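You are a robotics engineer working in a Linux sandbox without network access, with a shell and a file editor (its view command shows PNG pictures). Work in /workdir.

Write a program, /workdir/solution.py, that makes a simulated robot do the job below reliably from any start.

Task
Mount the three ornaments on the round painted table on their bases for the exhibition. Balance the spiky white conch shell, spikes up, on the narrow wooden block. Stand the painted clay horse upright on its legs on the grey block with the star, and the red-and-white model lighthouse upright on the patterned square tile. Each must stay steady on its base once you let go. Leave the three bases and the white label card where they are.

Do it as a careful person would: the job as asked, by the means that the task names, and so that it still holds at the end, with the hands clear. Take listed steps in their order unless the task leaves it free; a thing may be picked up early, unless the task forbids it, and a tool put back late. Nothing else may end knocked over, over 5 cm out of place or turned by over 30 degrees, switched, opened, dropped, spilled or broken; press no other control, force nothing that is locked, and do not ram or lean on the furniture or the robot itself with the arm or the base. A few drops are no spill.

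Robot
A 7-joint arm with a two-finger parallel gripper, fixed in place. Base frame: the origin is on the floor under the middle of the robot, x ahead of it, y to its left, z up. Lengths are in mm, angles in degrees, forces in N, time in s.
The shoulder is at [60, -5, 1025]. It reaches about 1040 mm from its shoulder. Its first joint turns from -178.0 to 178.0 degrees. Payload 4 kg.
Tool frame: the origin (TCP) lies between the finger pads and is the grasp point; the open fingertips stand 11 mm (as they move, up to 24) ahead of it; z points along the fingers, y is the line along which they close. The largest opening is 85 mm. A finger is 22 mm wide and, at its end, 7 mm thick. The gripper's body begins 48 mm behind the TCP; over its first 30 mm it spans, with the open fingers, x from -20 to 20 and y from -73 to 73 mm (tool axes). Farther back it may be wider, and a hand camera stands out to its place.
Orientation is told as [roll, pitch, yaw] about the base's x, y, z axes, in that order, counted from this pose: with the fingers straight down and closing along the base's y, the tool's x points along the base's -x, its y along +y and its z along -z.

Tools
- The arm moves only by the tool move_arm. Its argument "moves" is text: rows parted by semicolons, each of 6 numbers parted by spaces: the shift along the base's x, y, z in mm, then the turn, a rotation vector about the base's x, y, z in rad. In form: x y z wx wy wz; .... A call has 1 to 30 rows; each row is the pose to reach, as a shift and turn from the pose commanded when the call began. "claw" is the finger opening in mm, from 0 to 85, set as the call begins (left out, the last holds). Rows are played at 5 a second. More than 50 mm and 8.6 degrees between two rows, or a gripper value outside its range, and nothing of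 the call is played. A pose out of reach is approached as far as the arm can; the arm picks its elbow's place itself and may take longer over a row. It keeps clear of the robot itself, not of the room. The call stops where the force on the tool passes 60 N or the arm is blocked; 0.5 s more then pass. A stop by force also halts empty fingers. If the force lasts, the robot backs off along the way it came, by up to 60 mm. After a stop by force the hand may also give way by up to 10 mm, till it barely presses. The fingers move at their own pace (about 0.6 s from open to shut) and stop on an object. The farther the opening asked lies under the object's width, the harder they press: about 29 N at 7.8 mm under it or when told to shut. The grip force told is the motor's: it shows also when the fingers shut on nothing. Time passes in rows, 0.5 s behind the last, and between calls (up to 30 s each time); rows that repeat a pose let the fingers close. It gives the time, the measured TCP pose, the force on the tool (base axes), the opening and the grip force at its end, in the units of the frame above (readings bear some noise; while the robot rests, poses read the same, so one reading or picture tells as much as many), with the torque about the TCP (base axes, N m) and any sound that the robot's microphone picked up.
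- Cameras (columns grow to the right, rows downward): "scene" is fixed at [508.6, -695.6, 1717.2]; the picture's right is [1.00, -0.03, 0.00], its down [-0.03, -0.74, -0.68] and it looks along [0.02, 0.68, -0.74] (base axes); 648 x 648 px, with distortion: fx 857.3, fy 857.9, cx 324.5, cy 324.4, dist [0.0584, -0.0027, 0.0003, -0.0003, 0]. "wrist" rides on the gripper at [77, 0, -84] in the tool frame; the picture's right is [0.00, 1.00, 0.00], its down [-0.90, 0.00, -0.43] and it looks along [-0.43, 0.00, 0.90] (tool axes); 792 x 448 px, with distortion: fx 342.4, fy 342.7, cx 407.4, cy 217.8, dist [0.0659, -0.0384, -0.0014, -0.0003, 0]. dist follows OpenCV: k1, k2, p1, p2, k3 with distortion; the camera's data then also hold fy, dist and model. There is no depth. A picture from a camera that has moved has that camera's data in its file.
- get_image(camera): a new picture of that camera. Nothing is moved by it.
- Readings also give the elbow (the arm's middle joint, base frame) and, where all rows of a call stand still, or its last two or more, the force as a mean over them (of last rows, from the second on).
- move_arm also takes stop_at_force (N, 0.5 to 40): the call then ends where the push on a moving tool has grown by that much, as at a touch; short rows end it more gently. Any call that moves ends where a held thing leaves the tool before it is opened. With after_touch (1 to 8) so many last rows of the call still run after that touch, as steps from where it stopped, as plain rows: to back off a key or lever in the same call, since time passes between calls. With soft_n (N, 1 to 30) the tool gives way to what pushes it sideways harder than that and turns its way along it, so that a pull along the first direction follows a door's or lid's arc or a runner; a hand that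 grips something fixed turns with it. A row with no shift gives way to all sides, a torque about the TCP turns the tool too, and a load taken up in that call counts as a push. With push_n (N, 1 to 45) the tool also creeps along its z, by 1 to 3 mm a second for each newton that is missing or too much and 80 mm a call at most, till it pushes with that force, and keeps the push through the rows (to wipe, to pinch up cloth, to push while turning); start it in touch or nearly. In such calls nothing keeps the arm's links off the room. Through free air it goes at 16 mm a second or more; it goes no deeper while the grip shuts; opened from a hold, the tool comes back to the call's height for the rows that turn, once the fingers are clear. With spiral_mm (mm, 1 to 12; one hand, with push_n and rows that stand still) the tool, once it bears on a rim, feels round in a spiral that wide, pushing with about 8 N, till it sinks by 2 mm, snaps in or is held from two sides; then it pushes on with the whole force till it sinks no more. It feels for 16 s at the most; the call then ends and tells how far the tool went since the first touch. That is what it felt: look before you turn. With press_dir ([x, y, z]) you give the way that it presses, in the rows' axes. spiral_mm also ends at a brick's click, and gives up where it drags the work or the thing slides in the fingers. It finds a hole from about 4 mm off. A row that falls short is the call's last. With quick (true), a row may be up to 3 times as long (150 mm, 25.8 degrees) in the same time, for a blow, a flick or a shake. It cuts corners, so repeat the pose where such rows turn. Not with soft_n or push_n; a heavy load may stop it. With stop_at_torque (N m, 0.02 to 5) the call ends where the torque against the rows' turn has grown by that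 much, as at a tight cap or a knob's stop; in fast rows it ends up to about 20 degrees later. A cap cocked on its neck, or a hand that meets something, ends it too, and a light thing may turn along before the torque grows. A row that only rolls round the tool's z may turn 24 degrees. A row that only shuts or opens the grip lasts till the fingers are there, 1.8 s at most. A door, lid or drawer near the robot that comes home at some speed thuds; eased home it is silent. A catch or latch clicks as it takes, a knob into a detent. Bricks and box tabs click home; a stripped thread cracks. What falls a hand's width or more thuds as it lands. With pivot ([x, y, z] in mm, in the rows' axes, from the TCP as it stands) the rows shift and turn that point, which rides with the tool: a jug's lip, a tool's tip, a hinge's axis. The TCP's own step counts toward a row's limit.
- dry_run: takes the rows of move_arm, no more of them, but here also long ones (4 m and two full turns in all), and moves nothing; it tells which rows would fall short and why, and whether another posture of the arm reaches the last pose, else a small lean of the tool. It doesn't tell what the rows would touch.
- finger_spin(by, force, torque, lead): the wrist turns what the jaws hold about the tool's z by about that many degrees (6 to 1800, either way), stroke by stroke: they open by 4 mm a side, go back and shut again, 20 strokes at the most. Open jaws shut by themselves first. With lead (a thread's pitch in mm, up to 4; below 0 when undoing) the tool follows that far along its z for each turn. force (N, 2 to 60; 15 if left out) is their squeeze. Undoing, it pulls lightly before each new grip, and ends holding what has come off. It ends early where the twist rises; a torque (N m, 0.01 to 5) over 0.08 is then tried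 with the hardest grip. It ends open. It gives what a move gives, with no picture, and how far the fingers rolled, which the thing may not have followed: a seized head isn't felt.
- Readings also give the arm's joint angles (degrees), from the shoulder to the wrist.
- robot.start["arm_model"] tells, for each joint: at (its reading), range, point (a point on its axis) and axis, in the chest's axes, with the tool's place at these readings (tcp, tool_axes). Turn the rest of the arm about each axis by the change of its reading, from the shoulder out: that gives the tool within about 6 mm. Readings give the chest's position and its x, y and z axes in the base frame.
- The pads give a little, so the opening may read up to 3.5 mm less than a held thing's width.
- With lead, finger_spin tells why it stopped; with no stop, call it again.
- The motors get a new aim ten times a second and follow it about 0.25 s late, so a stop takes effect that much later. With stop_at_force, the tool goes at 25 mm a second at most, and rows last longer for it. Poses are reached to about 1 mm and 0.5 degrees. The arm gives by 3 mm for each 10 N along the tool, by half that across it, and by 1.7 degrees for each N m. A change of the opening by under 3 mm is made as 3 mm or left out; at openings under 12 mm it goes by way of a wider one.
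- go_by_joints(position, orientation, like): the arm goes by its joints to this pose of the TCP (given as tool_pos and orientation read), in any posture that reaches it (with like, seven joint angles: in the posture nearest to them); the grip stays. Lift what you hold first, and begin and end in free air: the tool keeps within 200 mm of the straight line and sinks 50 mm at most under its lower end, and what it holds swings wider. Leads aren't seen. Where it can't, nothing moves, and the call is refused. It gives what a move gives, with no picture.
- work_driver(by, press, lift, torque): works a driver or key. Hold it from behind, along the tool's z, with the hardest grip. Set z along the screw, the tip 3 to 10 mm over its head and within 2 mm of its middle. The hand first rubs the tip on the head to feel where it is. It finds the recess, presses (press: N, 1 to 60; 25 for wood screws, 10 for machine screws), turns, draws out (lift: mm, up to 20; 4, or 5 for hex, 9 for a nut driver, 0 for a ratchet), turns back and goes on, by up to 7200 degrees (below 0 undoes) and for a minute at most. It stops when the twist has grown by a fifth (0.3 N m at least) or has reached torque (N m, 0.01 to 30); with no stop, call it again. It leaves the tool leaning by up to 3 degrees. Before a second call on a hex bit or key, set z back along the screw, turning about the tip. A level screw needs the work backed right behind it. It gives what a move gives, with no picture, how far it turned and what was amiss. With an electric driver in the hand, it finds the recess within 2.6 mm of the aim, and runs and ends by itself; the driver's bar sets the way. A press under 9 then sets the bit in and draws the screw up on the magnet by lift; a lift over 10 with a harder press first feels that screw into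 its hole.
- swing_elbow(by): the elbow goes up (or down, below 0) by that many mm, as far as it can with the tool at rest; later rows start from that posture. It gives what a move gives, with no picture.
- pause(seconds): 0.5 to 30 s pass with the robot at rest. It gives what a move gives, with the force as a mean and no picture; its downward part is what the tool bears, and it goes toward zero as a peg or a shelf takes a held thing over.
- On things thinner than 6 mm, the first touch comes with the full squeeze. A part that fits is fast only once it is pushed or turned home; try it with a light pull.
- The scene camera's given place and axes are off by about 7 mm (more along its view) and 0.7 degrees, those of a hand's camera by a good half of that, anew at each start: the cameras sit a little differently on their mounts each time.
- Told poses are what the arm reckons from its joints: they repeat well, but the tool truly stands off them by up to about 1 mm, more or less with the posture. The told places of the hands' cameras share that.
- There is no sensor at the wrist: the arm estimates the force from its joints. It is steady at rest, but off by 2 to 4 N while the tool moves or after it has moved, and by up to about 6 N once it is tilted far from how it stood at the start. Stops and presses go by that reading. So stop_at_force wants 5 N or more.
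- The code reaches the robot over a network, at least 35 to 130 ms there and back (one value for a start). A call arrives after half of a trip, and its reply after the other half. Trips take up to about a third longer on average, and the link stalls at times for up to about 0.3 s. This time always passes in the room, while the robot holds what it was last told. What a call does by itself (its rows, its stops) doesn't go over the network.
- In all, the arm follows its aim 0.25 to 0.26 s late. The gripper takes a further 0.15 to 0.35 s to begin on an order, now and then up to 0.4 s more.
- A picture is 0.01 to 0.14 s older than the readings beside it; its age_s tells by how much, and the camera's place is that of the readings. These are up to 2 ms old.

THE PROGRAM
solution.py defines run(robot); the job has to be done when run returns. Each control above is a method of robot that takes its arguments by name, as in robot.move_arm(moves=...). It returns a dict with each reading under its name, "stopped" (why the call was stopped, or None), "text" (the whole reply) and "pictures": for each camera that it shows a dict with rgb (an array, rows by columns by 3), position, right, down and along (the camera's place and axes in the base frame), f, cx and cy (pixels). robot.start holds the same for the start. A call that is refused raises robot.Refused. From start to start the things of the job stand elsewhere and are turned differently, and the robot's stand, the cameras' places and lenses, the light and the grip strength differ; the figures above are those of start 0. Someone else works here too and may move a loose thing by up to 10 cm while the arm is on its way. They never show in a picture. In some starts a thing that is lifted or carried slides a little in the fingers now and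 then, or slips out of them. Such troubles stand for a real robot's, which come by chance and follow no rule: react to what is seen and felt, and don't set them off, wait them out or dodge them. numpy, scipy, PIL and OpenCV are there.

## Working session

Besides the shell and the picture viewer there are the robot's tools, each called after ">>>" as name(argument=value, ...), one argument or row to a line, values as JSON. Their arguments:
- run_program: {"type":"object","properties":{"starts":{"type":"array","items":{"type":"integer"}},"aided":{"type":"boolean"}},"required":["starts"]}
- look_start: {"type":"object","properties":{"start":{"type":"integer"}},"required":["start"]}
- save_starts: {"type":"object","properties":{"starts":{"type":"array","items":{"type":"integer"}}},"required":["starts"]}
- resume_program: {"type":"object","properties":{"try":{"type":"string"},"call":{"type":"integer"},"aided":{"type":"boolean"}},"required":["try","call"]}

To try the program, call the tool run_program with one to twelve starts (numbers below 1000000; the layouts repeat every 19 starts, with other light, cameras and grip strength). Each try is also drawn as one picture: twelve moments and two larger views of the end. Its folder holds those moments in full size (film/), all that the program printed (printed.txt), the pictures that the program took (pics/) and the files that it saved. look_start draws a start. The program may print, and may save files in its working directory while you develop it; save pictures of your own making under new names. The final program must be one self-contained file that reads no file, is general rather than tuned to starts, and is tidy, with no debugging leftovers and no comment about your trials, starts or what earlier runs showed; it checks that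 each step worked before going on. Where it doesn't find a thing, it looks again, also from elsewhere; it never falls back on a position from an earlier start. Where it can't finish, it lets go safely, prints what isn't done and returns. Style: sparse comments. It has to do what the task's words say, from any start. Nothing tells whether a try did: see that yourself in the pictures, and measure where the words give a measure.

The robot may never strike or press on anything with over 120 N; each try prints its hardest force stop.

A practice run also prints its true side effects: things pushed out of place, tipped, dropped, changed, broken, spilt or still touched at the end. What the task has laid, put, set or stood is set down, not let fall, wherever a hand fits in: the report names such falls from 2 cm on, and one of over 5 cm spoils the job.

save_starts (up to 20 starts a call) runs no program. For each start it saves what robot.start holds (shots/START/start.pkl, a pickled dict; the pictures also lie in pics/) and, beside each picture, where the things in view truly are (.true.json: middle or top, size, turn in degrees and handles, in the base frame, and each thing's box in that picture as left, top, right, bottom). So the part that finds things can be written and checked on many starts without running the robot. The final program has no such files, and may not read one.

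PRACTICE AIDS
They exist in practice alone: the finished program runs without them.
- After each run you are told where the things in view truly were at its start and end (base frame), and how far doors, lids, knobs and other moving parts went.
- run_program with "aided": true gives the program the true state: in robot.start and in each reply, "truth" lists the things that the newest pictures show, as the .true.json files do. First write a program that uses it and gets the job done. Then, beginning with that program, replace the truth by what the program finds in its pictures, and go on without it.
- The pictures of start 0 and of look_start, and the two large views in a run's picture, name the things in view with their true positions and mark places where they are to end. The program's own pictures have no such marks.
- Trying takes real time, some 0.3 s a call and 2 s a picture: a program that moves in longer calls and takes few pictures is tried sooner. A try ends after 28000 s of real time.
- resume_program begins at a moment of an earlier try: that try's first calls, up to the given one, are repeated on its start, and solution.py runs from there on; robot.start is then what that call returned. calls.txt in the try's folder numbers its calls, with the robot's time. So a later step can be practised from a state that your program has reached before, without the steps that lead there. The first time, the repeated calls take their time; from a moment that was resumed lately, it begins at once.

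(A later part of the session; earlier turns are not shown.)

```bash
cd /workdir && cat src/a_models.py src/c_arm.py
```

```text
"""Mounts the conch, the horse and the lighthouse on their bases.

Things are found by fitting convex-part models to the wrist camera's pictures.
Lengths are in mm and angles in degrees; poses are 4 x 4 matrices in the base frame.
"""
import contextlib
import functools
import itertools

import cv2
import numpy as np
from scipy import ndimage
from scipy.spatial import ConvexHull
from scipy.spatial.transform import Rotation

TABLE_Z = 705.0
TABLE_RADIUS = 252.0
SHOULDER = np.array([60.0, -5.0, 1025.0])
UP = np.array([0.0, 0.0, 1.0])


# ---------------------------------------------------------------- geometry

def shift(*offset):
    pose = np.eye(4)
    pose[:3, 3] = np.hstack(offset)
    return pose


def turn(axis, degrees):
    pose = np.eye(4)
    pose[:3, :3] = Rotation.from_euler(axis, degrees, degrees=True).as_matrix()
    return pose


def carry(pose, points):
    return np.asarray(points, float) @ pose[:3, :3].T + pose[:3, 3]


def heading(degrees):
    return np.array([np.cos(np.radians(degrees)), np.sin(np.radians(degrees)), 0.0])


def bearing(vector):
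    return np.degrees(np.arctan2(vector[1], vector[0]))


def wrap(degrees, period=360):
    return (degrees + period / 2) % period - period / 2


def tilt_of(pose):
    return np.degrees(np.arccos(np.clip(pose[2, 2], -1, 1)))


def upright(pose, level):
    return shift(pose[:2, 3], level) @ turn("z", bearing(pose[:3, 0]))


def angle_between(pose, other):
    return np.degrees(np.arccos(np.clip((np.trace(pose[:3, :3].T @ other[:3, :3]) - 1) / 2, -1, 1)))


def cone(start, end, start_radius, end_radius, sides=12):
    start, end = np.array(start, float), np.array(end, float)
    along = (end - start) / np.linalg.norm(end - start)
    across = np.cross([0, 1, 0], along)
    across /= np.linalg.norm(across)
    angles = np.arange(sides) * 2 * np.pi / sides
    ring = np.outer(np.cos(angles), across) + np.outer(np.sin(angles), np.cross(along, across))
    return np.vstack([start + start_radius * ring, end + end_radius * ring])


def drum(bottom, top, bottom_radius, top_radius):
    return cone((0, 0, bottom), (0, 0, top), bottom_radius, top_radius)


def egg(middle, radii):
    lon, lat = [a.ravel() for a in np.meshgrid(np.arange(16) * np.pi / 8, np.arange(-3, 4) * np.pi / 8)]
    ball = np.c_[np.cos(lon) * np.cos(lat), np.sin(lon) * np.cos(lat), np.sin(lat)]
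    return np.vstack([ball, UP, -UP]) * radii + middle


def box(xs, ys, zs):
    return np.array(list(itertools.product(xs, ys, zs)), float)


def surface_points(corners, spacing):
    """Evenly spread points on the convex hull of the corners, and their normals."""
    hull = ConvexHull(corners)
    a, b, c = corners[hull.simplices].transpose(1, 0, 2)
    areas = np.cumsum(np.linalg.norm(np.cross(b - a, c - a), axis=1) / 2)
    marks = np.arange(spacing ** 2 / 2, areas[-1], spacing ** 2)
    face = np.searchsorted(areas, marks)
    u, v = np.outer((0.7549, 0.5698), np.arange(1, len(face) + 1))[..., None] % 1
    u, v = np.where(u + v > 1, 1 - u, u), np.where(u + v > 1, 1 - v, v)
    return a[face] + u * (b - a)[face] + v * (c - a)[face], hull.equations[face, :3]


# ---------------------------------------------------------------- models

# Blobs of share, lightness, its spread, redness and yellowness, as log ratios to the table's white.
PAINTS = {
    "shell": [(1, -0.22, 0.15, 0.03, 0.09)],
    "white": [(1, -0.3, 0.2, 0.03, 0.07)],
    "card": [(0.8, -0.18, 0.15, 0.02, 0.02), (0.2, -0.6, 0.25, 0.02, 0.02)],
    "dark": [(0.8, -1.35, 0.25, 0.04, 0.05), (0.2, -0.9, 0.25, 0.04, 0.05)],
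    "star": [(1, -1.14, 0.15, -0.01, 0.0)],
    "grey": [(0.9, -0.53, 0.12, -0.01, 0.1), (0.1, -1.0, 0.2, -0.01, 0.02)],
    "wood": [(0.7, -0.38, 0.1, 0.15, 0.4), (0.3, -0.68, 0.15, 0.18, 0.42)],
    "brown": [(0.6, -0.95, 0.2, 0.36, 0.47), (0.4, -0.5, 0.2, 0.2, 0.28)],
    "red": [(0.8, -1.0, 0.18, 0.75, 0.4), (0.2, -0.7, 0.18, 0.4, 0.2)],
    "yellow": [(1, -0.9, 0.25, 0.15, 0.7)],
    "orange": [(0.7, -0.8, 0.22, 0.45, 0.6), (0.3, -0.5, 0.2, 0.22, 0.28)],
    "dappled": [(0.4, -0.15, 0.16, 0.03, 0.1), (0.3, -0.3, 0.18, 0.17, 0.24), (0.3, -0.6, 0.2, 0.4, 0.55)],
    "pattern": [(0.35, -0.05, 0.1, 0.01, 0.08), (0.25, -0.15, 0.12, 0.05, 0.25), (0.2, -0.3, 0.12, 0.12, 0.55),
                (0.2, -0.45, 0.2, -0.08, -0.12)],
}


class Model:
    """A rigid thing made of painted convex parts, upright, with its foot at z = 0."""

    def __init__(self, name, parts, period=360, falls=()):
        self.name = name
        self.period = period
        self.paints = np.array([list(PAINTS).index(paint) for paint, _ in parts])
        self.parts = [corners for _, corners in parts]
        self.corners = np.vstack(self.parts)
        self.height = self.corners[:, 2].max()
        self.middle = UP * self.height / 2
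        planes = [np.unique(ConvexHull(p).equations.round(4), axis=0) for p in self.parts]
        self.planes = np.vstack(planes).astype(np.float32)
        self.first_plane = np.cumsum([0] + [len(p) for p in planes[:-1]])
        skins = [surface_points(p, 4.5) for p in self.parts]
        skin, normals = [np.vstack(rows) for rows in zip(*skins)]
        paints = np.repeat(self.paints, [len(points) for points, _ in skins])
        outer = self.depths(skin + 0.2 * normals).min(axis=1) > 0
        self.skin, self.normals, self.skin_paints = skin[outer], normals[outer], paints[outer]
        self.falls = [self.resting(fall @ shift(-self.middle)) for fall in falls]

    def resting(self, pose, level=0.0):
        return shift(0, 0, level - carry(pose, self.corners)[:, 2].min()) @ pose

    def depths(self, points):
        return np.maximum.reduceat(points @ self.planes[:, :3].T + self.planes[:, 3], self.first_plane, axis=1)

    def entries(self, eye, points):
        """Where each ray from the eye enters each part, in mm behind its point (inf: it misses)."""
        rays = (points - eye).astype(np.float32)
        slope = rays @ self.planes[:, :3].T
        room = -(self.planes[:, :3] @ eye.astype(np.float32) + self.planes[:, 3] + 0.3)
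        cut = room / np.where(np.abs(slope) < 1e-6, 1e-6, slope)
        enter = np.maximum.reduceat(np.where(slope <= -1e-6, cut, -9), self.first_plane, axis=1)
        leave = np.minimum.reduceat(np.where(slope > -1e-6, cut, 9), self.first_plane, axis=1)
        return np.where(enter < leave, (enter - 1) * np.linalg.norm(rays, axis=1)[:, None], np.inf)


def conch_parts():
    parts = [("shell", egg((0, 0, 42), (46, 37, 34))), ("shell", egg((0, 0, 23), (55, 38, 23))),
             ("shell", cone((-36, -1, 41), (-76, -4, 36), 22, 3))]
    roots = (41, 45), (38, 59), (27, 69), (12, 75), (-5, 76), (-22, 72), (-34, 61)
    tips = (73, 48), (65, 72), (46, 92), (19, 103), (-10, 105), (-37, 97), (-59, 80)
    return parts + [("shell", cone((x0, 2, z0), (x1, 7, z1), 8.6, 1.9, 6)) for (x0, z0), (x1, z1) in zip(roots, tips)]


def horse_parts():
    parts = [("dappled", egg((-4.5, 0, 55), (38.5, 17, 19.5))),
             ("orange", cone((24, 0, 56), (30, 0, 80), 13.2, 11.2)),
             ("white", cone((30, 0, 80), (34, 0, 98), 11.2, 9.6)),
             ("white", cone((33, 0, 99), (58, 0, 88), 9.8, 7.3)),
             ("dark", cone((12.3, 0, 70), (24.4, 0, 107.7), 5.3, 5.8)),
             ("dark", cone((-39.6, 0, 60), (-53.5, 0, 30), 5.4, 2.5))]
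    for (hoof, hip), side in itertools.product([(-30.4, -26), (27, 22.5)], (1, -1)):
        knee = (hoof + 0.41 * (hip - hoof), 11.4 * side, 21)
        parts += [("orange", cone((hoof, 13.1 * side, 0.5), knee, 5, 7.6, 8)),
                  ("white", cone(knee, (hip, 8.9 * side, 51.5), 7.6, 11.3, 8))]
    return parts


def lighthouse_parts():
    levels = 11, 28.3, 45.2, 66.3, 83.2, 101.6
    radii = np.interp(levels, (11, 101.6), (22.2, 15))
    tower = [("red" if k % 2 else "white", drum(*levels[k:k + 2], *radii[k:k + 2])) for k in range(5)]
    return tower + [("white", drum(0, 11, 29.8, 29.8)), ("white", drum(101.6, 106.7, 20.8, 20.8)),
                    ("yellow", drum(106.7, 121.6, 10, 10)), ("red", drum(121.6, 138.6, 16.3, 1))]


def hand_parts(opening):
    """The gripper, its camera and the wrist as convex parts in the tool frame."""
    pad = opening / 2
    ahead = np.sqrt(57.2 ** 2 - (pad - 5.1) ** 2) - 43.3
    parts = []
    for side in (1, -1):
        outline = [(pad + 7, ahead - 10), (pad + 17, ahead - 13), (pad + 32, ahead - 38), (70, -92), (25, -92)]
        link = [(pad + 14, ahead - 32), (pad + 1, ahead - 27), (6, -80), (20, -80)]
        parts += [box((-11, 11), (side * pad, side * (pad + 8)), (ahead - 27, ahead + 11)),
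                  np.array([(x, side * y, z) for y, z in outline for x in (-15, 15)]),
                  np.array([(x, side * y, z) for y, z in link for x in (-20, 20)])]
    return parts + [box((-20, 20), (-38, 38), (-48, -80)), drum(-76, -330, 39, 46),
                    box((-56, -30), (-22, 22), (-76, -122)), box((60, 100), (-17, 17), (-75, -112)),
                    box((30, 70), (-10, 10), (-93, -122)), box((30, 82), (-47, 47), (-125, -175))]


CONCH = Model("conch shell", conch_parts(), falls=[turn("x", a) for a in (113, -127, 80, -80)])
HORSE = Model("clay horse", horse_parts(), falls=[turn("x", 89), turn("x", -89)])
LIGHTHOUSE = Model("lighthouse", lighthouse_parts(), period=0, falls=[turn("y", 96), turn("y", 75)])
BLOCK = Model("wooden block", [("wood", box((-70, 70), (-30, 30), zs)) for zs in ((0, 23), (23, 24))], period=180)
LINO = Model("grey block", [("wood", box((-45, 45), (-35, 35), (0, 13))), ("grey", box((-45, 45), (-35, 35), (13, 16))),
                            ("star", drum(15, 16.5, 14, 14))], period=180)
TILE = Model("tile", [("brown", box((-40, 40), (-40, 40), (0, 7))),
                      ("pattern", box((-39, 39), (-39, 39), (7, 8)))], period=90)
LABEL = Model("label card", [("card", np.vstack([box((-38, 38), (-16, 16), (0,)), box((-38, 38), (0,), (38,))]))],
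              period=180)
BASE_OF = {CONCH: BLOCK, HORSE: LINO, LIGHTHOUSE: TILE}
THINGS = [LIGHTHOUSE, HORSE, CONCH, LINO, BLOCK, TILE, LABEL]


# ---------------------------------------------------------------- arm

DOWNWARD = np.diag([-1.0, 1.0, -1.0, 1.0])
UPPER_ARM, FOREARM, HAND_LENGTH = 420.8, 314.3, 309.5


class Trouble(Exception):
    """A step that did not work."""


def state_of(pose):
    """A tool pose as x, y, z, its lean from straight down (two angles) and its yaw."""
    axis = np.cross(-UP, pose[:3, 2])
    lean = axis * np.arctan2(np.linalg.norm(axis), -pose[2, 2]) / max(np.linalg.norm(axis), 1e-9)
    return np.r_[pose[:3, 3], np.degrees(lean[:2]), bearing(Rotation.from_rotvec(-lean).apply(-pose[:3, 0]))]


def pose_of(state):
    lean = np.eye(4)
    lean[:3, :3] = Rotation.from_rotvec(np.radians([state[3], state[4], 0])).as_matrix()
    return shift(state[:3]) @ lean @ turn("z", state[5]) @ DOWNWARD


def posture(pose):
    """The wrist's distance from the shoulder, its bend and its roll, with the elbow up."""
    along, ahead = pose[:3, 2], -pose[:3, 0]
    wrist = pose[:3, 3] - HAND_LENGTH * along - SHOULDER
    reach = np.linalg.norm(wrist)
    sag = np.arccos(np.clip((reach ** 2 + FOREARM ** 2 - UPPER_ARM ** 2) / (2 * reach * FOREARM), -1, 1))
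    slope = np.arcsin(wrist[2] / reach) - sag
    forearm = heading(bearing(wrist)) * np.cos(slope) + UP * np.sin(slope)
    roll = np.degrees(np.arctan2(np.cross(forearm, ahead) @ along, -forearm @ ahead))
    return reach, np.degrees(np.arccos(np.clip(forearm @ along, -1, 1))), roll


def reachable(pose):
    reach, bend, roll = posture(pose)
    return 330 < reach < 718 and 20 < bend < 108 and abs(roll) < 158


def eased(pose):
    """The pose, leaned outward as far as it takes to reach it."""
    outward = bearing(pose[:3, 3] - SHOULDER)
    step = shift(pose[:3, 3]) @ turn("z", outward) @ turn("y", -1) @ turn("z", -outward) @ shift(-pose[:3, 3])
    for _ in range(45):
        if posture(pose)[0] > 712:
            pose = step @ pose
    return pose


def between(start, end, step, swing):
    """States from after the start to the end, at most a step (mm) and a swing (degrees) apart."""
    change = end - start
    count = max(np.linalg.norm(change[:3]) / step, np.linalg.norm(change[3:]) / swing, 1)
    return list(np.linspace(start, end, int(np.ceil(count)) + 1)[1:])


def unwound(start, roll, goal):
    """The goal's state, with its yaw counted the way round that the last joint allows."""
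    end = state_of(goal)
    turned = posture(goal)[2] - roll + bearing(end[:3] - SHOULDER) - bearing(start[:3] - SHOULDER)
    end[5] = start[5] + turned + wrap(end[5] - start[5] - turned)
    return end


class Arm:
    def __init__(self, robot):
        self.robot = robot
        self.note(robot.start)

    def note(self, reply):
        self.pose = shift(reply["tool_pos"]) @ turn("xyz", reply["orientation"]) @ DOWNWARD
        self.width = reply["width"]
        self.joints = reply["joint angles"]
        self.stopped = reply["stopped"]
        self.slipped = "left the tool" in (self.stopped or "")

    def play(self, states, **options):
        """Goes through the states until they end or an expected touch stops the arm."""
        for first in range(0, len(states), 20):
            rows = []
            for state in states[first:first + 20]:
                pose = pose_of(state)
                turned = Rotation.from_matrix(pose[:3, :3] @ self.pose[:3, :3].T).as_rotvec()
                rows.append(np.r_[pose[:3, 3] - self.pose[:3, 3], turned])
            moves = ";".join(" ".join(f"{value:.4f}" for value in row) for row in rows)
            try:
                self.note(self.robot.move_arm(moves=moves, **options))
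            except self.robot.Refused as refusal:
                raise Trouble(f"a move was refused ({refusal})") from refusal
            if self.slipped:
                raise Trouble("the ornament slipped out of the fingers")
            if self.stopped and "stop_at_force" in options:
                return
            if self.stopped or np.linalg.norm(self.pose[:3, 3] - pose[:3, 3]) > 6 or angle_between(self.pose, pose) > 4:
                raise Trouble("the arm fell short")

    def move(self, *goals, step=42, swing=7.5, **options):
        states, roll = [state_of(self.pose)], self.joints[6]
        for goal in goals:
            states += between(states[-1], unwound(states[-1], roll, goal), step, swing)
            roll = posture(goal)[2]
        self.play(states[1:] + states[-1:], **options)

    def follow(self, waypoints):
        states = [state_of(self.pose)]
        for waypoint in waypoints:
            states += between(states[-1], waypoint, 20, 7)
        self.play(states[1:] + states[-1:])

    def rise(self, height):
        if self.pose[2, 3] < height - 25:
            self.move(eased(shift(0, 0, height - self.pose[2, 3]) @ self.pose), step=25)

    def set_claw(self, opening):
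        self.play([state_of(self.pose)] * 4, claw=opening)

    def feel_to(self, goal, beyond, way=None):
        """Goes to the goal and a little beyond it, till it touches. Returns how far short of the goal it is."""
        way = goal[:3, 2] if way is None else way
        short = np.inf
        for _ in range(3):
            before, now = short, state_of(self.pose)
            far = (goal[:3, 3] - now[:3]) @ way
            marks = [unwound(now, self.joints[6], shift(-back * way) @ goal) for back in (min(far, 70), min(far, 8), -beyond)]
            states = between(now, marks[0], 5, 2) + between(marks[0], marks[1], 5, 2) + between(marks[1], marks[2], 2, 2)
            self.play(states + states[-1:], stop_at_force=5.5)
            short = (goal[:3, 3] - self.pose[:3, 3]) @ way
            if not self.stopped or short < 2.5 or before - short < 2:
                break
        return short
```

```bash
cd /workdir && cat src/b0_view.py src/b1_fit.py
```

```text
# ---------------------------------------------------------------- pictures

def sample(image, pixels):
    pixels = np.asarray(pixels, np.float32)
    return cv2.remap(image, pixels[..., 0], pixels[..., 1], cv2.INTER_LINEAR)


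class View:
    """A picture with its camera; the mount is the camera's shift and turn off its told place."""

    def __init__(self, picture, mount=np.zeros(6)):
        self.rgb = np.ascontiguousarray(picture["rgb"])
        self.size = np.array(self.rgb.shape[1::-1])
        self.told_eye = np.array(picture["position"], float)
        u, _, vt = np.linalg.svd(np.array([picture[k] for k in ("right", "down", "along")], float).T)
        self.told_axes = u @ vt
        self.focal = np.array([picture["f"], picture.get("fy", picture["f"])])
        self.principal = np.array([picture["cx"], picture["cy"]])
        self.distortion = np.array(picture.get("dist", np.zeros(5)), float)
        self.free = np.zeros(self.rgb.shape[:2], np.uint8)
        self.free[4:-4, 4:-4] = 1
        self.remount(mount)

    def remount(self, mount):
        self.eye = self.told_eye + self.told_axes @ mount[:3]
        self.axes = self.told_axes @ Rotation.from_rotvec(mount[3:]).as_matrix()

    def project(self, points):
        local = (points - self.eye) @ self.axes
        depth = np.maximum(local[..., 2], 5.0)
        x, y = local[..., 0] / depth, local[..., 1] / depth
        k1, k2, p1, p2 = self.distortion[:4]
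        r2 = np.minimum(x * x + y * y, 2.2)
        gain = 1 + k1 * r2 + k2 * r2 * r2
        bent = x * gain + 2 * p1 * x * y + p2 * (r2 + 2 * x * x), y * gain + p1 * (r2 + 2 * y * y) + 2 * p2 * x * y
        return np.stack(bent, axis=-1) * self.focal + self.principal

    def plan_pixels(self, middle, half, cell, z):
        """Pixels of a level square grid: rows run along y, columns along x."""
        steps = np.arange(-half, half + cell / 2, cell)
        return self.project(np.stack(np.broadcast_arrays(middle[0] + steps, middle[1] + steps[:, None], z), axis=-1))

    def look_up(self, image, pixels):
        cells = np.clip(np.rint(pixels), 0, self.size - 1).astype(int)
        return image[cells[..., 1], cells[..., 0]]

    def blank_out(self, mask, parts, margin):
        for corners in parts:
            outline = cv2.convexHull(np.clip(self.project(corners), -4000, 4000).astype(np.int32))
            cv2.fillConvexPoly(mask, outline, 0)
            cv2.polylines(mask, [outline], True, 0, 2 * margin)


def find_table(views):
    """The middle of the round table, by the step from its pale top to its rim, or None."""
    middle, half, cell = np.array([620.0, 40.0]), 600, 3.0
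    angles = np.radians(np.arange(0, 360, 4))
    steps = np.arange(-half, half + cell / 2, cell)
    reach = int((TABLE_RADIUS + 20) / cell) + 1
    size = len(steps) - 2 * reach
    votes, counts = np.zeros((size, size)), np.zeros((size, size))
    for view in views:
        pixels = view.plan_pixels(middle, half, cell, TABLE_Z)
        paleness = cv2.GaussianBlur(np.log(sample(view.rgb[..., 2], pixels) + np.float32(20)), (0, 0), 1.2)
        seen = view.look_up(view.free, pixels)
        for angle in angles:
            cuts = []
            for radius in (TABLE_RADIUS - 40, TABLE_RADIUS - 14, TABLE_RADIUS + 18):
                x, y = reach + np.rint(radius / cell * np.array([np.cos(angle), np.sin(angle)])).astype(int)
                cuts.append(np.s_[y:y + size, x:x + size])
            inner, edge, outer = [paleness[cut] for cut in cuts]
            valid = seen[cuts[0]] & seen[cuts[2]]
            votes += valid * np.clip((edge - outer - np.abs(inner - edge)) / 0.25, -0.3, 1)
            counts += valid
    votes = cv2.GaussianBlur(votes / (counts + 30), (0, 0), 3)
    y, x = np.unravel_index(votes.argmax(), votes.shape)
    if votes[y, x] < 0.3:
        return None
    return np.r_[middle + steps[[x + reach, y + reach]], TABLE_Z]


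def find_mount(views, table, things=()):
    """The wrist camera's mount error, from where the table's painting shows in different views."""
    half, patch, slack = 230, 11, 12
    plans = [cv2.GaussianBlur(sample(v.rgb, v.plan_pixels(table, half, 1.0, TABLE_Z)).astype(np.float32), (0, 0), 1)
             for v in views]
    bare, pairs, rays = [], [], []
    for view in views:
        free = view.free.copy()
        view.blank_out(free, things, 3)
        seen = view.look_up(free, view.plan_pixels(table, half, 1.0, TABLE_Z))
        bare.append(cv2.erode(seen, np.ones((19, 19))) & cv2.circle(np.zeros_like(seen), (half, half), half, 1, -1))
    for i, j in itertools.permutations(range(len(views)), 2):
        plan = plans[i]
        marks = cv2.goodFeaturesToTrack(plan @ np.float32([1, 0.5, -1]), 100, 0.005, 10, mask=bare[i] & bare[j], blockSize=9)
        for mark in [] if marks is None else marks[:, 0]:
            window = cv2.getRectSubPix(plans[j], (2 * (patch + slack) + 1,) * 2, mark)
            match = cv2.matchTemplate(window, cv2.getRectSubPix(plan, (2 * patch + 1,) * 2, mark), cv2.TM_CCOEFF_NORMED)
            _, best, _, (x, y) = cv2.minMaxLoc(match)
            if best > 0.9 and 0 < min(x, y) and max(x, y) < 2 * slack:
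                peak = [(a - c) / (2 * (a - 2 * b + c) - 1e-9) for a, b, c in (match[y, x - 1:x + 2], match[y - 1:y + 2, x])]
                places = mark, mark + (x - slack, y - slack) + peak
                pairs.append((i, j))
                rays.append([(table + np.r_[place - half, 0] - views[k].eye) @ views[k].axes
                             for k, place in zip((i, j), places)])
    mount, spread = np.zeros(6), np.array([2.5, 2.5, 6, 0.005, 0.005, 0.005])
    if len(pairs) < 20:
        return mount
    axes = np.array([v.told_axes for v in views])[pairs]
    eyes = np.array([v.told_eye for v in views])[pairs]

    def misses(trial):
        ways = np.einsum("nkij,nkj->nki", axes, rays @ Rotation.from_rotvec(trial[3:]).as_matrix().T)
        starts = eyes + axes @ trial[:3]
        heights = starts[..., 2:] - TABLE_Z
        hits = starts - ways * heights / ways[..., 2:]
        return (hits[:, 0, :2] - hits[:, 1, :2]) * 340 / heights.mean(axis=1)

    for scale in (8, 4, 2, 1, 1, 0.7, 0.7, 0.7):
        miss = misses(mount)
        weights = np.repeat(1 / (1 + (miss ** 2).sum(axis=1) / scale ** 2) ** 2, 2)
        slopes = np.array([(misses(mount + 0.01 * nudge) - miss).ravel() / 0.01 for nudge in np.diag(spread)])
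        mount = mount - spread * np.linalg.solve(slopes * weights @ slopes.T + np.eye(6),
                                                 slopes * weights @ miss.ravel() + mount / spread)
    return mount


def colour_table():
    """How likely each paint is to show in each colour bin."""
    light, red, yellow = np.mgrid[:COLOUR_BINS[0], :COLOUR_BINS[1], :COLOUR_BINS[2]]
    table = np.zeros((len(PAINTS), *COLOUR_BINS))
    for likely, blobs in zip(table, PAINTS.values()):
        for share, lightness, spread, redness, yellowness in blobs:
            middle = colour_place(lightness, redness, yellowness)
            for weight, width in ((0.7, 1.6), (0.3, 3.0)):
                blob = np.exp(-0.5 * (((light - middle[0]) * 0.1 / spread) ** 2
                                      + ((red - middle[1]) / width) ** 2 + ((yellow - middle[2]) / width) ** 2))
                likely += share * weight * blob / blob.sum()
    return table.reshape(len(PAINTS), 1, -1)


def colour_place(lightness, redness, yellowness):
    return lightness / 0.1 + 18, np.arcsinh(redness / 0.07) * 6 + 9, np.arcsinh(yellowness / 0.1) * 6 + 11


COLOUR_BINS = 21, 31, 31
COLOUR_TABLE = colour_table()


class Shot(View):
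    """A wrist picture with its edges and with the odds that a pixel shows a paint and not the ground."""

    def __init__(self, picture, mount, table, hand, held=()):
        super().__init__(picture, mount)
        self.blank_out(self.free, hand, 5)
        off_table, ground = np.ones_like(self.free), self.free.copy()
        self.blank_out(off_table, [table + cone((0, 0, -0.1), (0, 0, 0), TABLE_RADIUS, TABLE_RADIUS, 48)], 1)
        self.blank_out(ground, held, 8)
        logs = np.log(cv2.GaussianBlur(self.rgb.astype(np.float32), (0, 0), 0.8) + 12)
        top = logs[(ground > 0) & (off_table == 0)]
        top = top[::5] if len(top) > 2000 else logs[::4, ::4].reshape(-1, 3)
        overexposed = np.maximum((top > np.log(262)).mean(axis=0) - 0.15, 0)
        logs -= np.percentile(top, 85, axis=0) + 0.35 * overexposed
        colours = logs @ np.float32([[1 / 3, 1, 0.5], [1 / 3, -1, 0.5], [1 / 3, 0, -1]])
        bins = np.ravel_multi_index(np.rint(colour_place(*colours.transpose(2, 0, 1))).astype(int), COLOUR_BINS, "clip")
        self.bins = bins + off_table.astype(int) * np.prod(COLOUR_BINS)
        counts = np.bincount(self.bins[ground > 0], minlength=2 * np.prod(COLOUR_BINS)).reshape(2, *COLOUR_BINS)
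        counts = ndimage.gaussian_filter(counts + 0.3, (0, 0.8, 1, 1)).reshape(2, -1)
        odds = np.log(0.2 + 0.8 * COLOUR_TABLE / counts * counts.sum(axis=1, keepdims=True))
        self.odds = np.minimum(odds, 2.5).reshape(len(PAINTS), -1).astype(np.float32)
        dx, dy = [cv2.Sobel(colours * np.float32([1, 1.2, 1.2]), -1, *order, scale=1 / 8) for order in ((1, 0), (0, 1))]
        self.edges = np.dstack([(a * b).sum(axis=2) for a, b in ((dx, dx), (dx, dy), (dy, dy))])

    def odds_at(self, paints, pixels):
        return self.odds[paints, self.look_up(self.bins, pixels)]


def outline(model, pose, shot, free):
    """Visible contour samples: their points, pixels, outward normals and paints."""
    corners = carry(pose, model.corners)
    pixels = shot.project(corners)
    rows, first = [], 0
    for part, count in enumerate(map(len, model.parts)):
        start = first + cv2.convexHull(pixels[first:first + count].astype(np.float32), returnPoints=False).ravel()
        end = np.roll(start, -1)
        lengths = np.linalg.norm(corners[end] - corners[start], axis=1)
        marks = np.arange(1.5, lengths.sum(), 3.0)
        side = np.searchsorted(np.cumsum(lengths), marks)
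        rows.append(np.c_[start[side], end[side], np.full(len(side), part), (np.cumsum(lengths)[side] - marks) / lengths[side]])
        first += count
    rows = np.vstack(rows)
    (start, end, part), left = rows[:, :3].T.astype(int), rows[:, 3:]
    points = corners[start] * left + corners[end] * (1 - left)
    inverse = np.linalg.inv(pose)
    entries = model.entries(carry(inverse, shot.eye), carry(inverse, points))
    entries[np.arange(len(part)), part] = np.inf
    places = shot.project(points)
    keep = (entries.min(axis=1) > 0) & (shot.look_up(free, places) > 0)
    along = (pixels[end] - pixels[start])[keep]
    normals = along[:, ::-1] * (1, -1) / (np.linalg.norm(along, axis=1, keepdims=True) + 1e-9)
    return points[keep], places[keep], normals, model.paints[part[keep]]


def edges_across(shot, free, places, normals, paints, reach):
    """Offsets along the normals, and how much each looks like the edge of that paint."""
    offsets = np.arange(-reach - 0.5, reach + 0.6, 0.5)
    pixels = places[:, None] + offsets[:, None] * normals[:, None]
    xx, xy, yy = sample(shot.edges, pixels).transpose(2, 0, 1)
    across = xx * normals[:, :1] ** 2 + 2 * xy * normals[:, :1] * normals[:, 1:] + yy * normals[:, 1:] ** 2
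    strength = across / (across + 3 * (xx + yy - across) + 0.02 ** 2) * shot.look_up(free, pixels)
    strength *= np.clip(0.7 + 0.3 * shot.odds_at(paints[:, None], pixels - 2.5 * normals[:, None]), 0, 1)
    crest = (across[:, 1:-1] >= across[:, :-2]) & (across[:, 1:-1] > across[:, 2:])
    return offsets[1:-1], strength[:, 1:-1] * crest


def twisted(frame, twist):
    pose = shift(twist[:3])
    pose[:3, :3] = Rotation.from_rotvec(twist[3:], degrees=True).as_matrix()
    return frame @ pose @ np.linalg.inv(frame)


def fit(model, pose, sights, spread, frame=None, slacks=(6, 5, 4, 3, 2.5, 2, 1.5, 1.2, 1)):
    """Draws the model's contours to the edges. The spread says how far it may shift and turn in the frame."""
    frame = shift(carry(pose, model.middle)) if frame is None else frame
    twist, spread = np.zeros(6), np.array(spread, float)
    for slack in slacks:
        now = twisted(frame, twist * spread)
        nudges = [twisted(frame, (twist + nudge) * spread) @ np.linalg.inv(now) for nudge in np.eye(6) * 0.01]
        normal, pull = np.eye(6), -twist
        for shot, free in sights:
            points, places, normals, paints = outline(model, now @ pose, shot, free)
            if len(points) < 8:
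                continue
            width = slack * max(1, shot.focal[0] / np.linalg.norm(points.mean(axis=0) - shot.eye))
            offsets, strength = edges_across(shot, free, places, normals, paints, np.ceil(2.5 * width))
            strength = strength ** 2 * np.exp(-0.5 * (offsets / width) ** 2)
            total = strength.sum(axis=1) + 0.1
            weights = strength.sum(axis=1) / total / width ** 2 / 4
            moved = shot.project(np.array([carry(nudge, points) for nudge in nudges]))
            slopes = ((moved - places) * normals).sum(axis=2) / 0.01
            normal = normal + slopes * weights @ slopes.T
            pull = pull + slopes * weights @ (1.3 * strength @ offsets / total)
        twist = twist + np.linalg.solve(normal, pull)
    return twisted(frame, twist * spread) @ pose


def agreement(model, pose, shot, free):
    """How much of the thing the shot shows, and how well its colours and its edges agree there."""
    eye = carry(np.linalg.inv(pose), shot.eye)
    rays = eye - model.skin
    facing = (rays * model.normals).sum(axis=1) / np.linalg.norm(rays, axis=1)
    front = np.flatnonzero(facing > 0.15)
    front = front[model.entries(eye, model.skin[front]).min(axis=1) > -1]
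    pixels = shot.project(carry(pose, model.skin[front]))
    weights = facing[front] * shot.look_up(free, pixels)
    _, places, normals, paints = outline(model, pose, shot, free)
    if weights.sum() < 5 or len(places) < 8:
        return 0.0, 0.0, 0.0
    reach = np.ceil(max(2, 1.5 * shot.focal[0] / np.linalg.norm(eye - model.middle)))
    edges = edges_across(shot, free, places, normals, paints, reach)[1].max(axis=1).mean()
    colours = weights @ shot.odds_at(model.skin_paints[front], pixels) / weights.sum()
    return weights.sum() / facing[front].sum(), colours, edges


def guesses(model, stance, sights, table, count):
    """The likeliest level poses of the model in this stance on the table, by colour votes."""
    cell, half, margin = 5.0, 240, 18
    size = int(2 * half / cell) + 1
    points = carry(stance, model.skin)
    upper = np.flatnonzero((model.normals @ stance[2, :3] > -0.1) & (points[:, 2] > points[:, 2].max() * 0.3 - 2))
    upper = upper[::len(upper) // 150 + 1]
    on_top = model.normals[upper] @ stance[2, :3] > 0.5
    levels = np.rint(points[upper, 2] / 8).astype(int) * 8
    votes = {}
    for level in set(levels):
        pixels = [shot.plan_pixels(table, half + margin * cell, cell, TABLE_Z + level) for shot, _ in sights]
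        odds = np.array([shot.odds[:, shot.look_up(shot.bins, p)] for (shot, _), p in zip(sights, pixels)])
        seen = np.array([shot.look_up(free, p) for (shot, free), p in zip(sights, pixels)])
        either = odds[:, model.paints].max(axis=1) - 0.7
        for paint, top in set(zip(model.skin_paints[upper][levels == level], on_top[levels == level])):
            vote = odds[:, paint] if top else np.maximum(odds[:, paint], either)
            votes[level, paint, top] = cv2.GaussianBlur((vote * seen).sum(axis=0), (0, 0), 0.7)
    yaws = np.arange(0, 360 if tilt_of(stance) > 1 else model.period or 1, 10)
    scores = np.zeros((len(yaws), size, size), np.float32)
    for score, yaw in zip(scores, yaws):
        cells = np.rint(carry(turn("z", yaw), points[upper])[:, :2] / cell).astype(int) + margin
        for (x, y), key in zip(cells, zip(levels, model.skin_paints[upper], on_top)):
            score += votes[key][y:y + size, x:x + size]
    peaks = np.argwhere(scores == ndimage.maximum_filter(scores, 5, mode=("wrap", "nearest", "nearest")))
    peaks = peaks[np.linalg.norm(peaks[:, 1:] * cell - half, axis=1) < TABLE_RADIUS]
    peaks = peaks[np.argsort(-scores[tuple(peaks.T)])[:count]]
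    return [shift(table[:2] - half + cell * np.array([x, y]), TABLE_Z) @ turn("z", yaws[k]) @ stance for k, y, x in peaks]
```

```bash
cd /workdir && cat src/c_scene.py hooks.py x_skipconch.py mk.sh rep.sh; cat t_fall.py
```

```text
# ---------------------------------------------------------------- scene

LEVEL = 10, 10, 0.01, 0.01, 0.01, 15
LOOSE = 10, 10, 5, 6, 6, 15
IN_HAND = 1.5, 1.5, 6, 3, 9, 3
CLEAR_Z = TABLE_Z + 190


def judge(model, pose, sights):
    """How many views' worth of the thing is seen, and how well they bear the pose out (over 0.4 is good)."""
    seen, colours, edges = np.array([agreement(model, pose, *sight) for sight in sights]).T
    return seen.sum(), seen @ (edges + 0.1 * np.minimum(colours - 0.5, 0.5)) / max(seen.sum(), 0.05)


def apart(model, pose, other):
    """The farthest that any of the thing lies from where it does in the other pose."""
    points = model.corners if model.period else np.array([0 * UP, model.height * UP])
    return min(np.linalg.norm(carry(pose, points) - carry(other @ turn("z", yaw), points), axis=1).max()
               for yaw in range(0, 360, model.period or 360))


class Scene:
    """Where the table and the things on it were last seen."""

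    def __init__(self, arm):
        self.arm = arm
        self.mount = None
        self.poses = {}
        self.doubts = {}
        self.surveys = 0
        self.table = find_table([View(picture) for picture in arm.robot.start["pictures"].values()])

    def picture(self):
        picture = self.arm.robot.get_image(camera="wrist")["pictures"]["wrist"]
        return picture, [carry(self.arm.pose, part) for part in hand_parts(self.arm.width)[:6]]

    def shoot(self, held=None):
        picture, hand = self.picture()
        return Shot(picture, self.mount, self.table, hand, self.parts(held) if held else ())

    def parts(self, *models):
        return [carry(self.poses[model], part) for model in models for part in model.parts]

    def sights(self, model, shots):
        """Each shot with its pixels that no finger or other ornament hides."""
        sights = []
        for shot in shots:
            distance = {m: np.linalg.norm(carry(pose, m.middle) - shot.eye) for m, pose in self.poses.items()}
            limit = distance.get(model, np.inf) if model in BASE_OF else np.inf
            nearer = [m for m in BASE_OF if m is not model and distance.get(m, np.inf) < limit]
            free = shot.free.copy()
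            shot.blank_out(free, self.parts(*nearer), 4)
            sights.append((shot, free))
        return sights

    def level(self, place):
        """The height of the table, or of the base at that place."""
        for base in set(BASE_OF.values()) & set(self.poses):
            if base.depths(carry(np.linalg.inv(self.poses[base]), [[place[0], place[1], TABLE_Z + 3]])).min() < 0:
                return TABLE_Z + base.height
        return TABLE_Z

    def settle(self, model, pose, sights):
        """The best pose near the given one; a slightly tilted fit has to beat a level one."""
        if model not in BASE_OF:
            return fit(model, pose, sights, LEVEL)
        pose = fit(model, pose, sights, LEVEL, slacks=(10, 10, 8, 8, 6))
        pose = fit(model, model.resting(pose, self.level(carry(pose, model.middle))), sights, LOOSE)
        if not model.period:
            pose = shift(pose[:3, 3]) @ turn("z", bearing(pose[:3, 2])) @ turn("y", tilt_of(pose))
        if tilt_of(pose) > 25:
            return pose
        level = fit(model, upright(pose, self.level(pose[:3, 3])), sights, LEVEL)
        if apart(model, pose, level) < 6 or judge(model, level, sights)[1] > judge(model, pose, sights)[1] - 0.05:
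            return level
        return pose

    def locate(self, model, shots):
        """Finds the thing anew: where it was, else standing elsewhere, else fallen."""
        sights = self.sights(model, shots)
        before = self.poses.pop(model, None)

        def rated(start):
            pose = self.settle(model, start, sights)
            seen, score = judge(model, pose, sights)
            unmoved = model not in BASE_OF and before is not None and apart(model, pose, before) < 5
            return score * min(seen / 0.6, 1) + 0.15 * unmoved, pose

        found = [] if before is None else [rated(before)]
        for stance in [np.eye(4)] + model.falls:
            if found and max(score for score, _ in found) > 0.5:
                break
            starts = guesses(model, stance, sights, self.table, 7 if tilt_of(stance) else 4)
            fresh = sorted(map(rated, starts), key=lambda item: -item[0])
            found += fresh + [rated(pose) for score, pose in fresh[:2] if score > 0.1]
        score, pose = max(found, key=lambda item: item[0], default=(0, None))
        if score > 0.37:
            self.poses[model] = pose

    def seek_table(self):
        views = [View(self.arm.robot.get_image(camera="scene")["pictures"]["scene"])]
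        for azimuth in (-30, 0, 30):
            self.arm.move(pose_of(np.r_[SHOULDER + 480 * heading(azimuth), 0, 0, azimuth + 60]))
            views.append(View(self.picture()[0]))
        self.table = find_table(views)
        if self.table is None:
            raise Trouble("the round table was not seen")

    def survey(self):
        """Looks at the table from all round and finds everything anew."""
        variant, self.surveys = self.surveys, self.surveys + 1
        self.arm.rise(CLEAR_Z)
        if self.table is None:
            self.seek_table()
        side = np.sign(self.arm.joints[6]) or 1
        pictures = []
        for yaw, back, height in ((35, 130, 275), (110, 100, 275), (180, 50, 275), (225, 0, 195), (280, 100, 275)):
            yaw = -side * (yaw + 17 * (variant % 3))
            place = self.table - back * heading(bearing(self.table - SHOULDER) + yaw) + (height + 15 * (variant % 2)) * UP
            out = place - SHOULDER
            place[:2] -= out[:2] * max(0, 1 - 660 / np.hypot(*out[:2]))
            self.arm.move(pose_of(np.r_[place, 0, 0, bearing(out) + yaw]))
            pictures.append(self.picture())
        if self.mount is None:
            self.calibrate(pictures)
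        self.locate_all(pictures)

    def locate_all(self, pictures):
        shots = [Shot(picture, self.mount, self.table, hand) for picture, hand in pictures]
        for model in THINGS:
            self.locate(model, shots)
        for model in [m for m in BASE_OF if m not in self.poses]:
            self.locate(model, shots)
        return shots

    def calibrate(self, pictures):
        shots = [Shot(picture, np.zeros(6), self.table, hand) for picture, hand in pictures]
        table = find_table(shots)
        self.table = self.table if table is None else table
        self.mount = find_mount(shots, self.table)
        shots = self.locate_all(pictures)
        self.mount = find_mount(shots, self.table, self.parts(*self.poses))

    def confirm(self, shot, target, held=None):
        """Follows the target in a new shot, and raises Trouble if anything is not where it was."""
        for model, pose in list(self.poses.items()):
            sights = self.sights(model, [shot])
            if model in (held, LABEL) or judge(model, pose, sights)[0] < (0.1 if model is target else 0.5):
                continue
            now = fit(model, pose, sights, LEVEL)
            seen, score = judge(model, now, sights)
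            if score > (0.36 if model is target and seen > 0.4 else 0.25) and apart(model, now, pose) < 12:
                if model is target and seen > 0.4:
                    self.poses[model] = now
            elif model not in self.doubts or apart(model, self.doubts[model], pose) > 4:
                self.doubts[model] = pose
                raise Trouble(f"the {model.name} is not where it was")

    def follow_held(self, model, grip):
        """A new shot, and the held thing's pose in the hand as that shows it."""
        tool = self.arm.pose
        self.poses[model] = tool @ grip
        shot = self.shoot(model)
        sights = [(shot, shot.free)]
        # The pads may square up a thing that they take askew.
        askew = np.degrees(np.arcsin(np.clip(grip[2, 1] * grip[1, 1], -1, 1))) if model is HORSE else 0
        found = []
        for square in {0, -round(askew / 4) * 4}:
            for slide, swing in ((0, 0), (12, 0), (4, 14), (4, -14)):
                start = shift(0, 0, -slide) @ tool @ turn("xy", (square, swing)) @ grip
                pose = fit(model, start, sights, IN_HAND, tool)
                found.append((judge(model, pose, sights)[1] - 0.0015 * apart(model, pose, tool @ grip), pose))
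        score, pose = max(found, key=lambda item: item[0])
        if score > 0.3:
            self.poses[model] = pose
        return shot, np.linalg.inv(tool) @ self.poses[model]

    def mounted(self, model):
        base = BASE_OF[model]
        if model not in self.poses or base not in self.poses:
            return False
        pose = np.linalg.inv(self.poses[base]) @ self.poses[model]
        feet = carry(pose, model.corners[model.corners[:, 2] < 3])
        within = (np.abs(feet[:, :2]) < base.corners[:, :2].max(axis=0)).all()
        return within and np.hypot(*pose[:2, 3]) < 18 and tilt_of(pose) < 8 and abs(pose[2, 3] - base.height) < 5


import pickle, time, traceback
np.set_printoptions(suppress=True,precision=1,linewidth=200)
LOG=open('log.txt','w'); REC=[]; STATE={'t':0,'truth':{}}
NAMES={'clay horse':HORSE,'lino block':LINO,'small model lighthouse':LIGHTHOUSE,'painted tile':TILE,'conch shell':CONCH,'wooden plaque':BLOCK,'exhibit label':LABEL}
def log(*a): print(f"{STATE['t']:.0f}",*a,file=LOG,flush=True)
def brief(m,p):
    w=carry(p,m.corners); return np.r_[(w.min(0)+w.max(0))[:2]/2,w[:,2].min()-705,bearing(p[:3,0]),tilt_of(p)]
def tru(m):
    t=STATE['truth'].get(m)
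    return '' if t is None else f"true {t['centre'][:2]} {t['foot_top_z'][0]-705} {t['yaw']} {t['tilt']}"
class Spy:
    def __init__(s,r): s.r=r; s.start=r.start; s.Refused=r.Refused; s.n=0
    def __getattr__(s,name):
        def call(**k):
            r=getattr(s.r,name)(**k); s.n+=1
            STATE['t']=r.get('t',STATE['t'])
            if 'truth' in r and name=='get_image': STATE['truth']={NAMES[t['name']]:t for t in r['truth'] if t['name'] in NAMES}
            if name=='get_image':
                j=STATE['job']
                REC.append(dict(n=s.n,pic=r['pictures'][k['camera']],truth=r.get('truth'),tool=j.arm.pose,width=j.arm.width,mount=j.scene.mount,C=j.scene.table,poses={m.name:p for m,p in j.scene.poses.items()},held=j.held and j.held.name))
            elif name!='dry_run':
                ex=[l for l in r['text'].split('\n') if 'reach' in l or 'sound' in l or 'hear' in l or 'microphone' in l]
                log(f' .{s.n}',{a:b for a,b in k.items() if a!='moves'},r['tool_pos'],r['orientation'],'F',r['contact_force'],'w',r['width'],r['grasp_force'],'J',np.round(r['joint angles']).astype(int),(r['stopped'] or '')[:70],*ex)
            return r
        return call
def hook(cls,name,after):
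    f=getattr(cls,name)
    def g(self,*a,**k):
        r=f(self,*a,**k); after(self,r,*a); return r
    setattr(cls,name,g)
_judge=judge
def _la(sc,shots,*a):
    for m in THINGS:
        log('S',m.name,*([brief(m,sc.poses[m]),np.array(judge(m,sc.poses[m],sc.sights(m,shots))).round(2).tolist()] if m in sc.poses else ['MISSING']),tru(m))
hook(Scene,'locate_all',_la)
hook(Scene,'calibrate',lambda sc,r,*a:log('mount',sc.mount[:3],np.degrees(sc.mount[3:]),sc.table))
_confirm=Scene.confirm
def confirm(sc,shot,target,held=None):
    o=[]
    for m,p in sc.poses.items():
        if m is held: continue
        si=sc.sights(m,[shot]); q=fit(m,p,si,LEVEL); a,b=judge(m,q,si)
        if a>.05: o.append(f'{m.name[:5]} {a:.2f} {b:.2f} {apart(m,p,q):.1f}')
    log('C',' | '.join(o))
    _confirm(sc,shot,target,held)
    if target: log('T',target.name,brief(target,sc.poses[target]),tru(target))
Scene.confirm=confirm
def _fh(sc,r,m,grip):
    d=r[1]@np.linalg.inv(grip); c=carry(np.linalg.inv(grip),[0,0,0])
    log('H',m.name,'d',d[:3,3],Rotation.from_matrix(d[:3,:3]).as_rotvec(degrees=True),np.array(judge(m,sc.poses[m],[(r[0],r[0].free)])).round(2).tolist(),brief(m,sc.poses[m]),tru(m))
hook(Scene,'follow_held',_fh)
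hook(Arm,'feel_to',lambda a,r,*x:log('short',round(r,1)))
_ti=Trouble.__init__
def _tinit(s,msg): log('TROUBLE',msg); _ti(s,msg)
Trouble.__init__=_tinit
hook(Job,'__init__',lambda j,r,*a:STATE.update(job=j))
_run=run
def run(robot):
    t=time.time()
    try: _run(Spy(robot))
    finally: log('end',round(time.time()-t)); pickle.dump(REC,open('rec.pkl','wb'))
hook(Job,'__init__',lambda j,r,*a:j.effort.update({CONCH:99}))
#!/bin/bash
cd /workdir; cat src/[a-d]*.py > core.py
case "$1" in
 dev) cat core.py hooks.py $2 > solution.py;;
 final) cp core.py solution.py;;
esac
#!/bin/bash
for d in runs/$1_start*; do echo "== $d $(tail -1 $d/log.txt)"; grep -E "TROUBLE|MISSING|reach|hear|sound|left the" $d/log.txt | cut -c1-200; grep " H " $d/log.txt | python3 -c "
import sys,re
for l in sys.stdin:
    v=[float(x) for g in re.findall(r'\[([^\]]*)\]',l)[:3] for x in g.replace(',',' ').split()]
    if max(map(abs,v[:3]))>3 or max(map(abs,v[3:6]))>3 or v[7]<.4: print('  ',' '.join(l.split()))
"; grep " short " $d/log.txt | awk '{printf "%s ",$3} END{print ""}'; done
from t_plan import *
from t_mess import mess,D
import multiprocessing as mp
def solve(sc,models=BASE_OF):
    out=[]
    for m in models:
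        for _ in range(5):
            if sc.mounted(m): break
            t=time.time(); mv=next_move(sc,m)
            if mv is None: out.append('FAIL '+m.name[:5]); break
            o,g,st,base=mv; tool=sc.poses[o]@g.pose; c,s=best_stand(Relief(sc,(o,)),o,g,st,tool)
            sc.arm.pose=shift(0,0,GAP)@tool; sc.arm.joints=[0]*6+[posture(tool)[2]]; sc.arm.width=g.width
            path=carry_path(sc,o,np.linalg.inv(g.pose),s@g.pose); bad=sum(not has_room(pose_of(p),sc.table) for p in path[2:-2])
            sc.poses[o]=s if has_fallen(o,s) else upright(s,sc.level(s[:3,3]))
            if not base or bad or o is not m: out.append(f"{o.name[:2]}:{'mount' if base else 'lie' if has_fallen(o,s) else 'stand'}{'!'*(bad>0)} {time.time()-t:.0f}s")
        else: out.append('LOOP')
    return ','.join(out)
def one(k):
    if k>=100: return f'mess{k-100} '+solve(mess(k-100))
    rng=np.random.default_rng(k); out=[]
    for m in (HORSE,LIGHTHOUSE):
        sc=Sc(L[k],np.r_[BOT[k],TABLE_Z]); home=sc.poses[m]
        for o in BASE_OF:
            if o is m: break
            sc.poses[o]=shift(0,0,BASE_OF[o].height)@sc.poses[BASE_OF[o]]
        n=0
        while n<2:
            u=rng.random(); c=home[:3,3]*u+(1-u)*sc.poses[BASE_OF[m]][:3,3]+np.r_[rng.normal(size=2)*40,0]
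            p=shift(c)@turn('z',rng.uniform(0,360))@m.falls[rng.integers(2) if m is HORSE else 0]
            if Relief(sc,(m,)).overlap(carry(p,m.skin),2)>3 or np.linalg.norm(c-sc.table)>200: continue
            n+=1; out.append(solve(Sc({**sc.poses,m:p},sc.table)))
    return f'{k} '+' | '.join(out)
if __name__=='__main__':
    with mp.Pool(2) as p: print('\n'.join(p.map(one,[100+s for s in D]+list(range(19)),1)))
```

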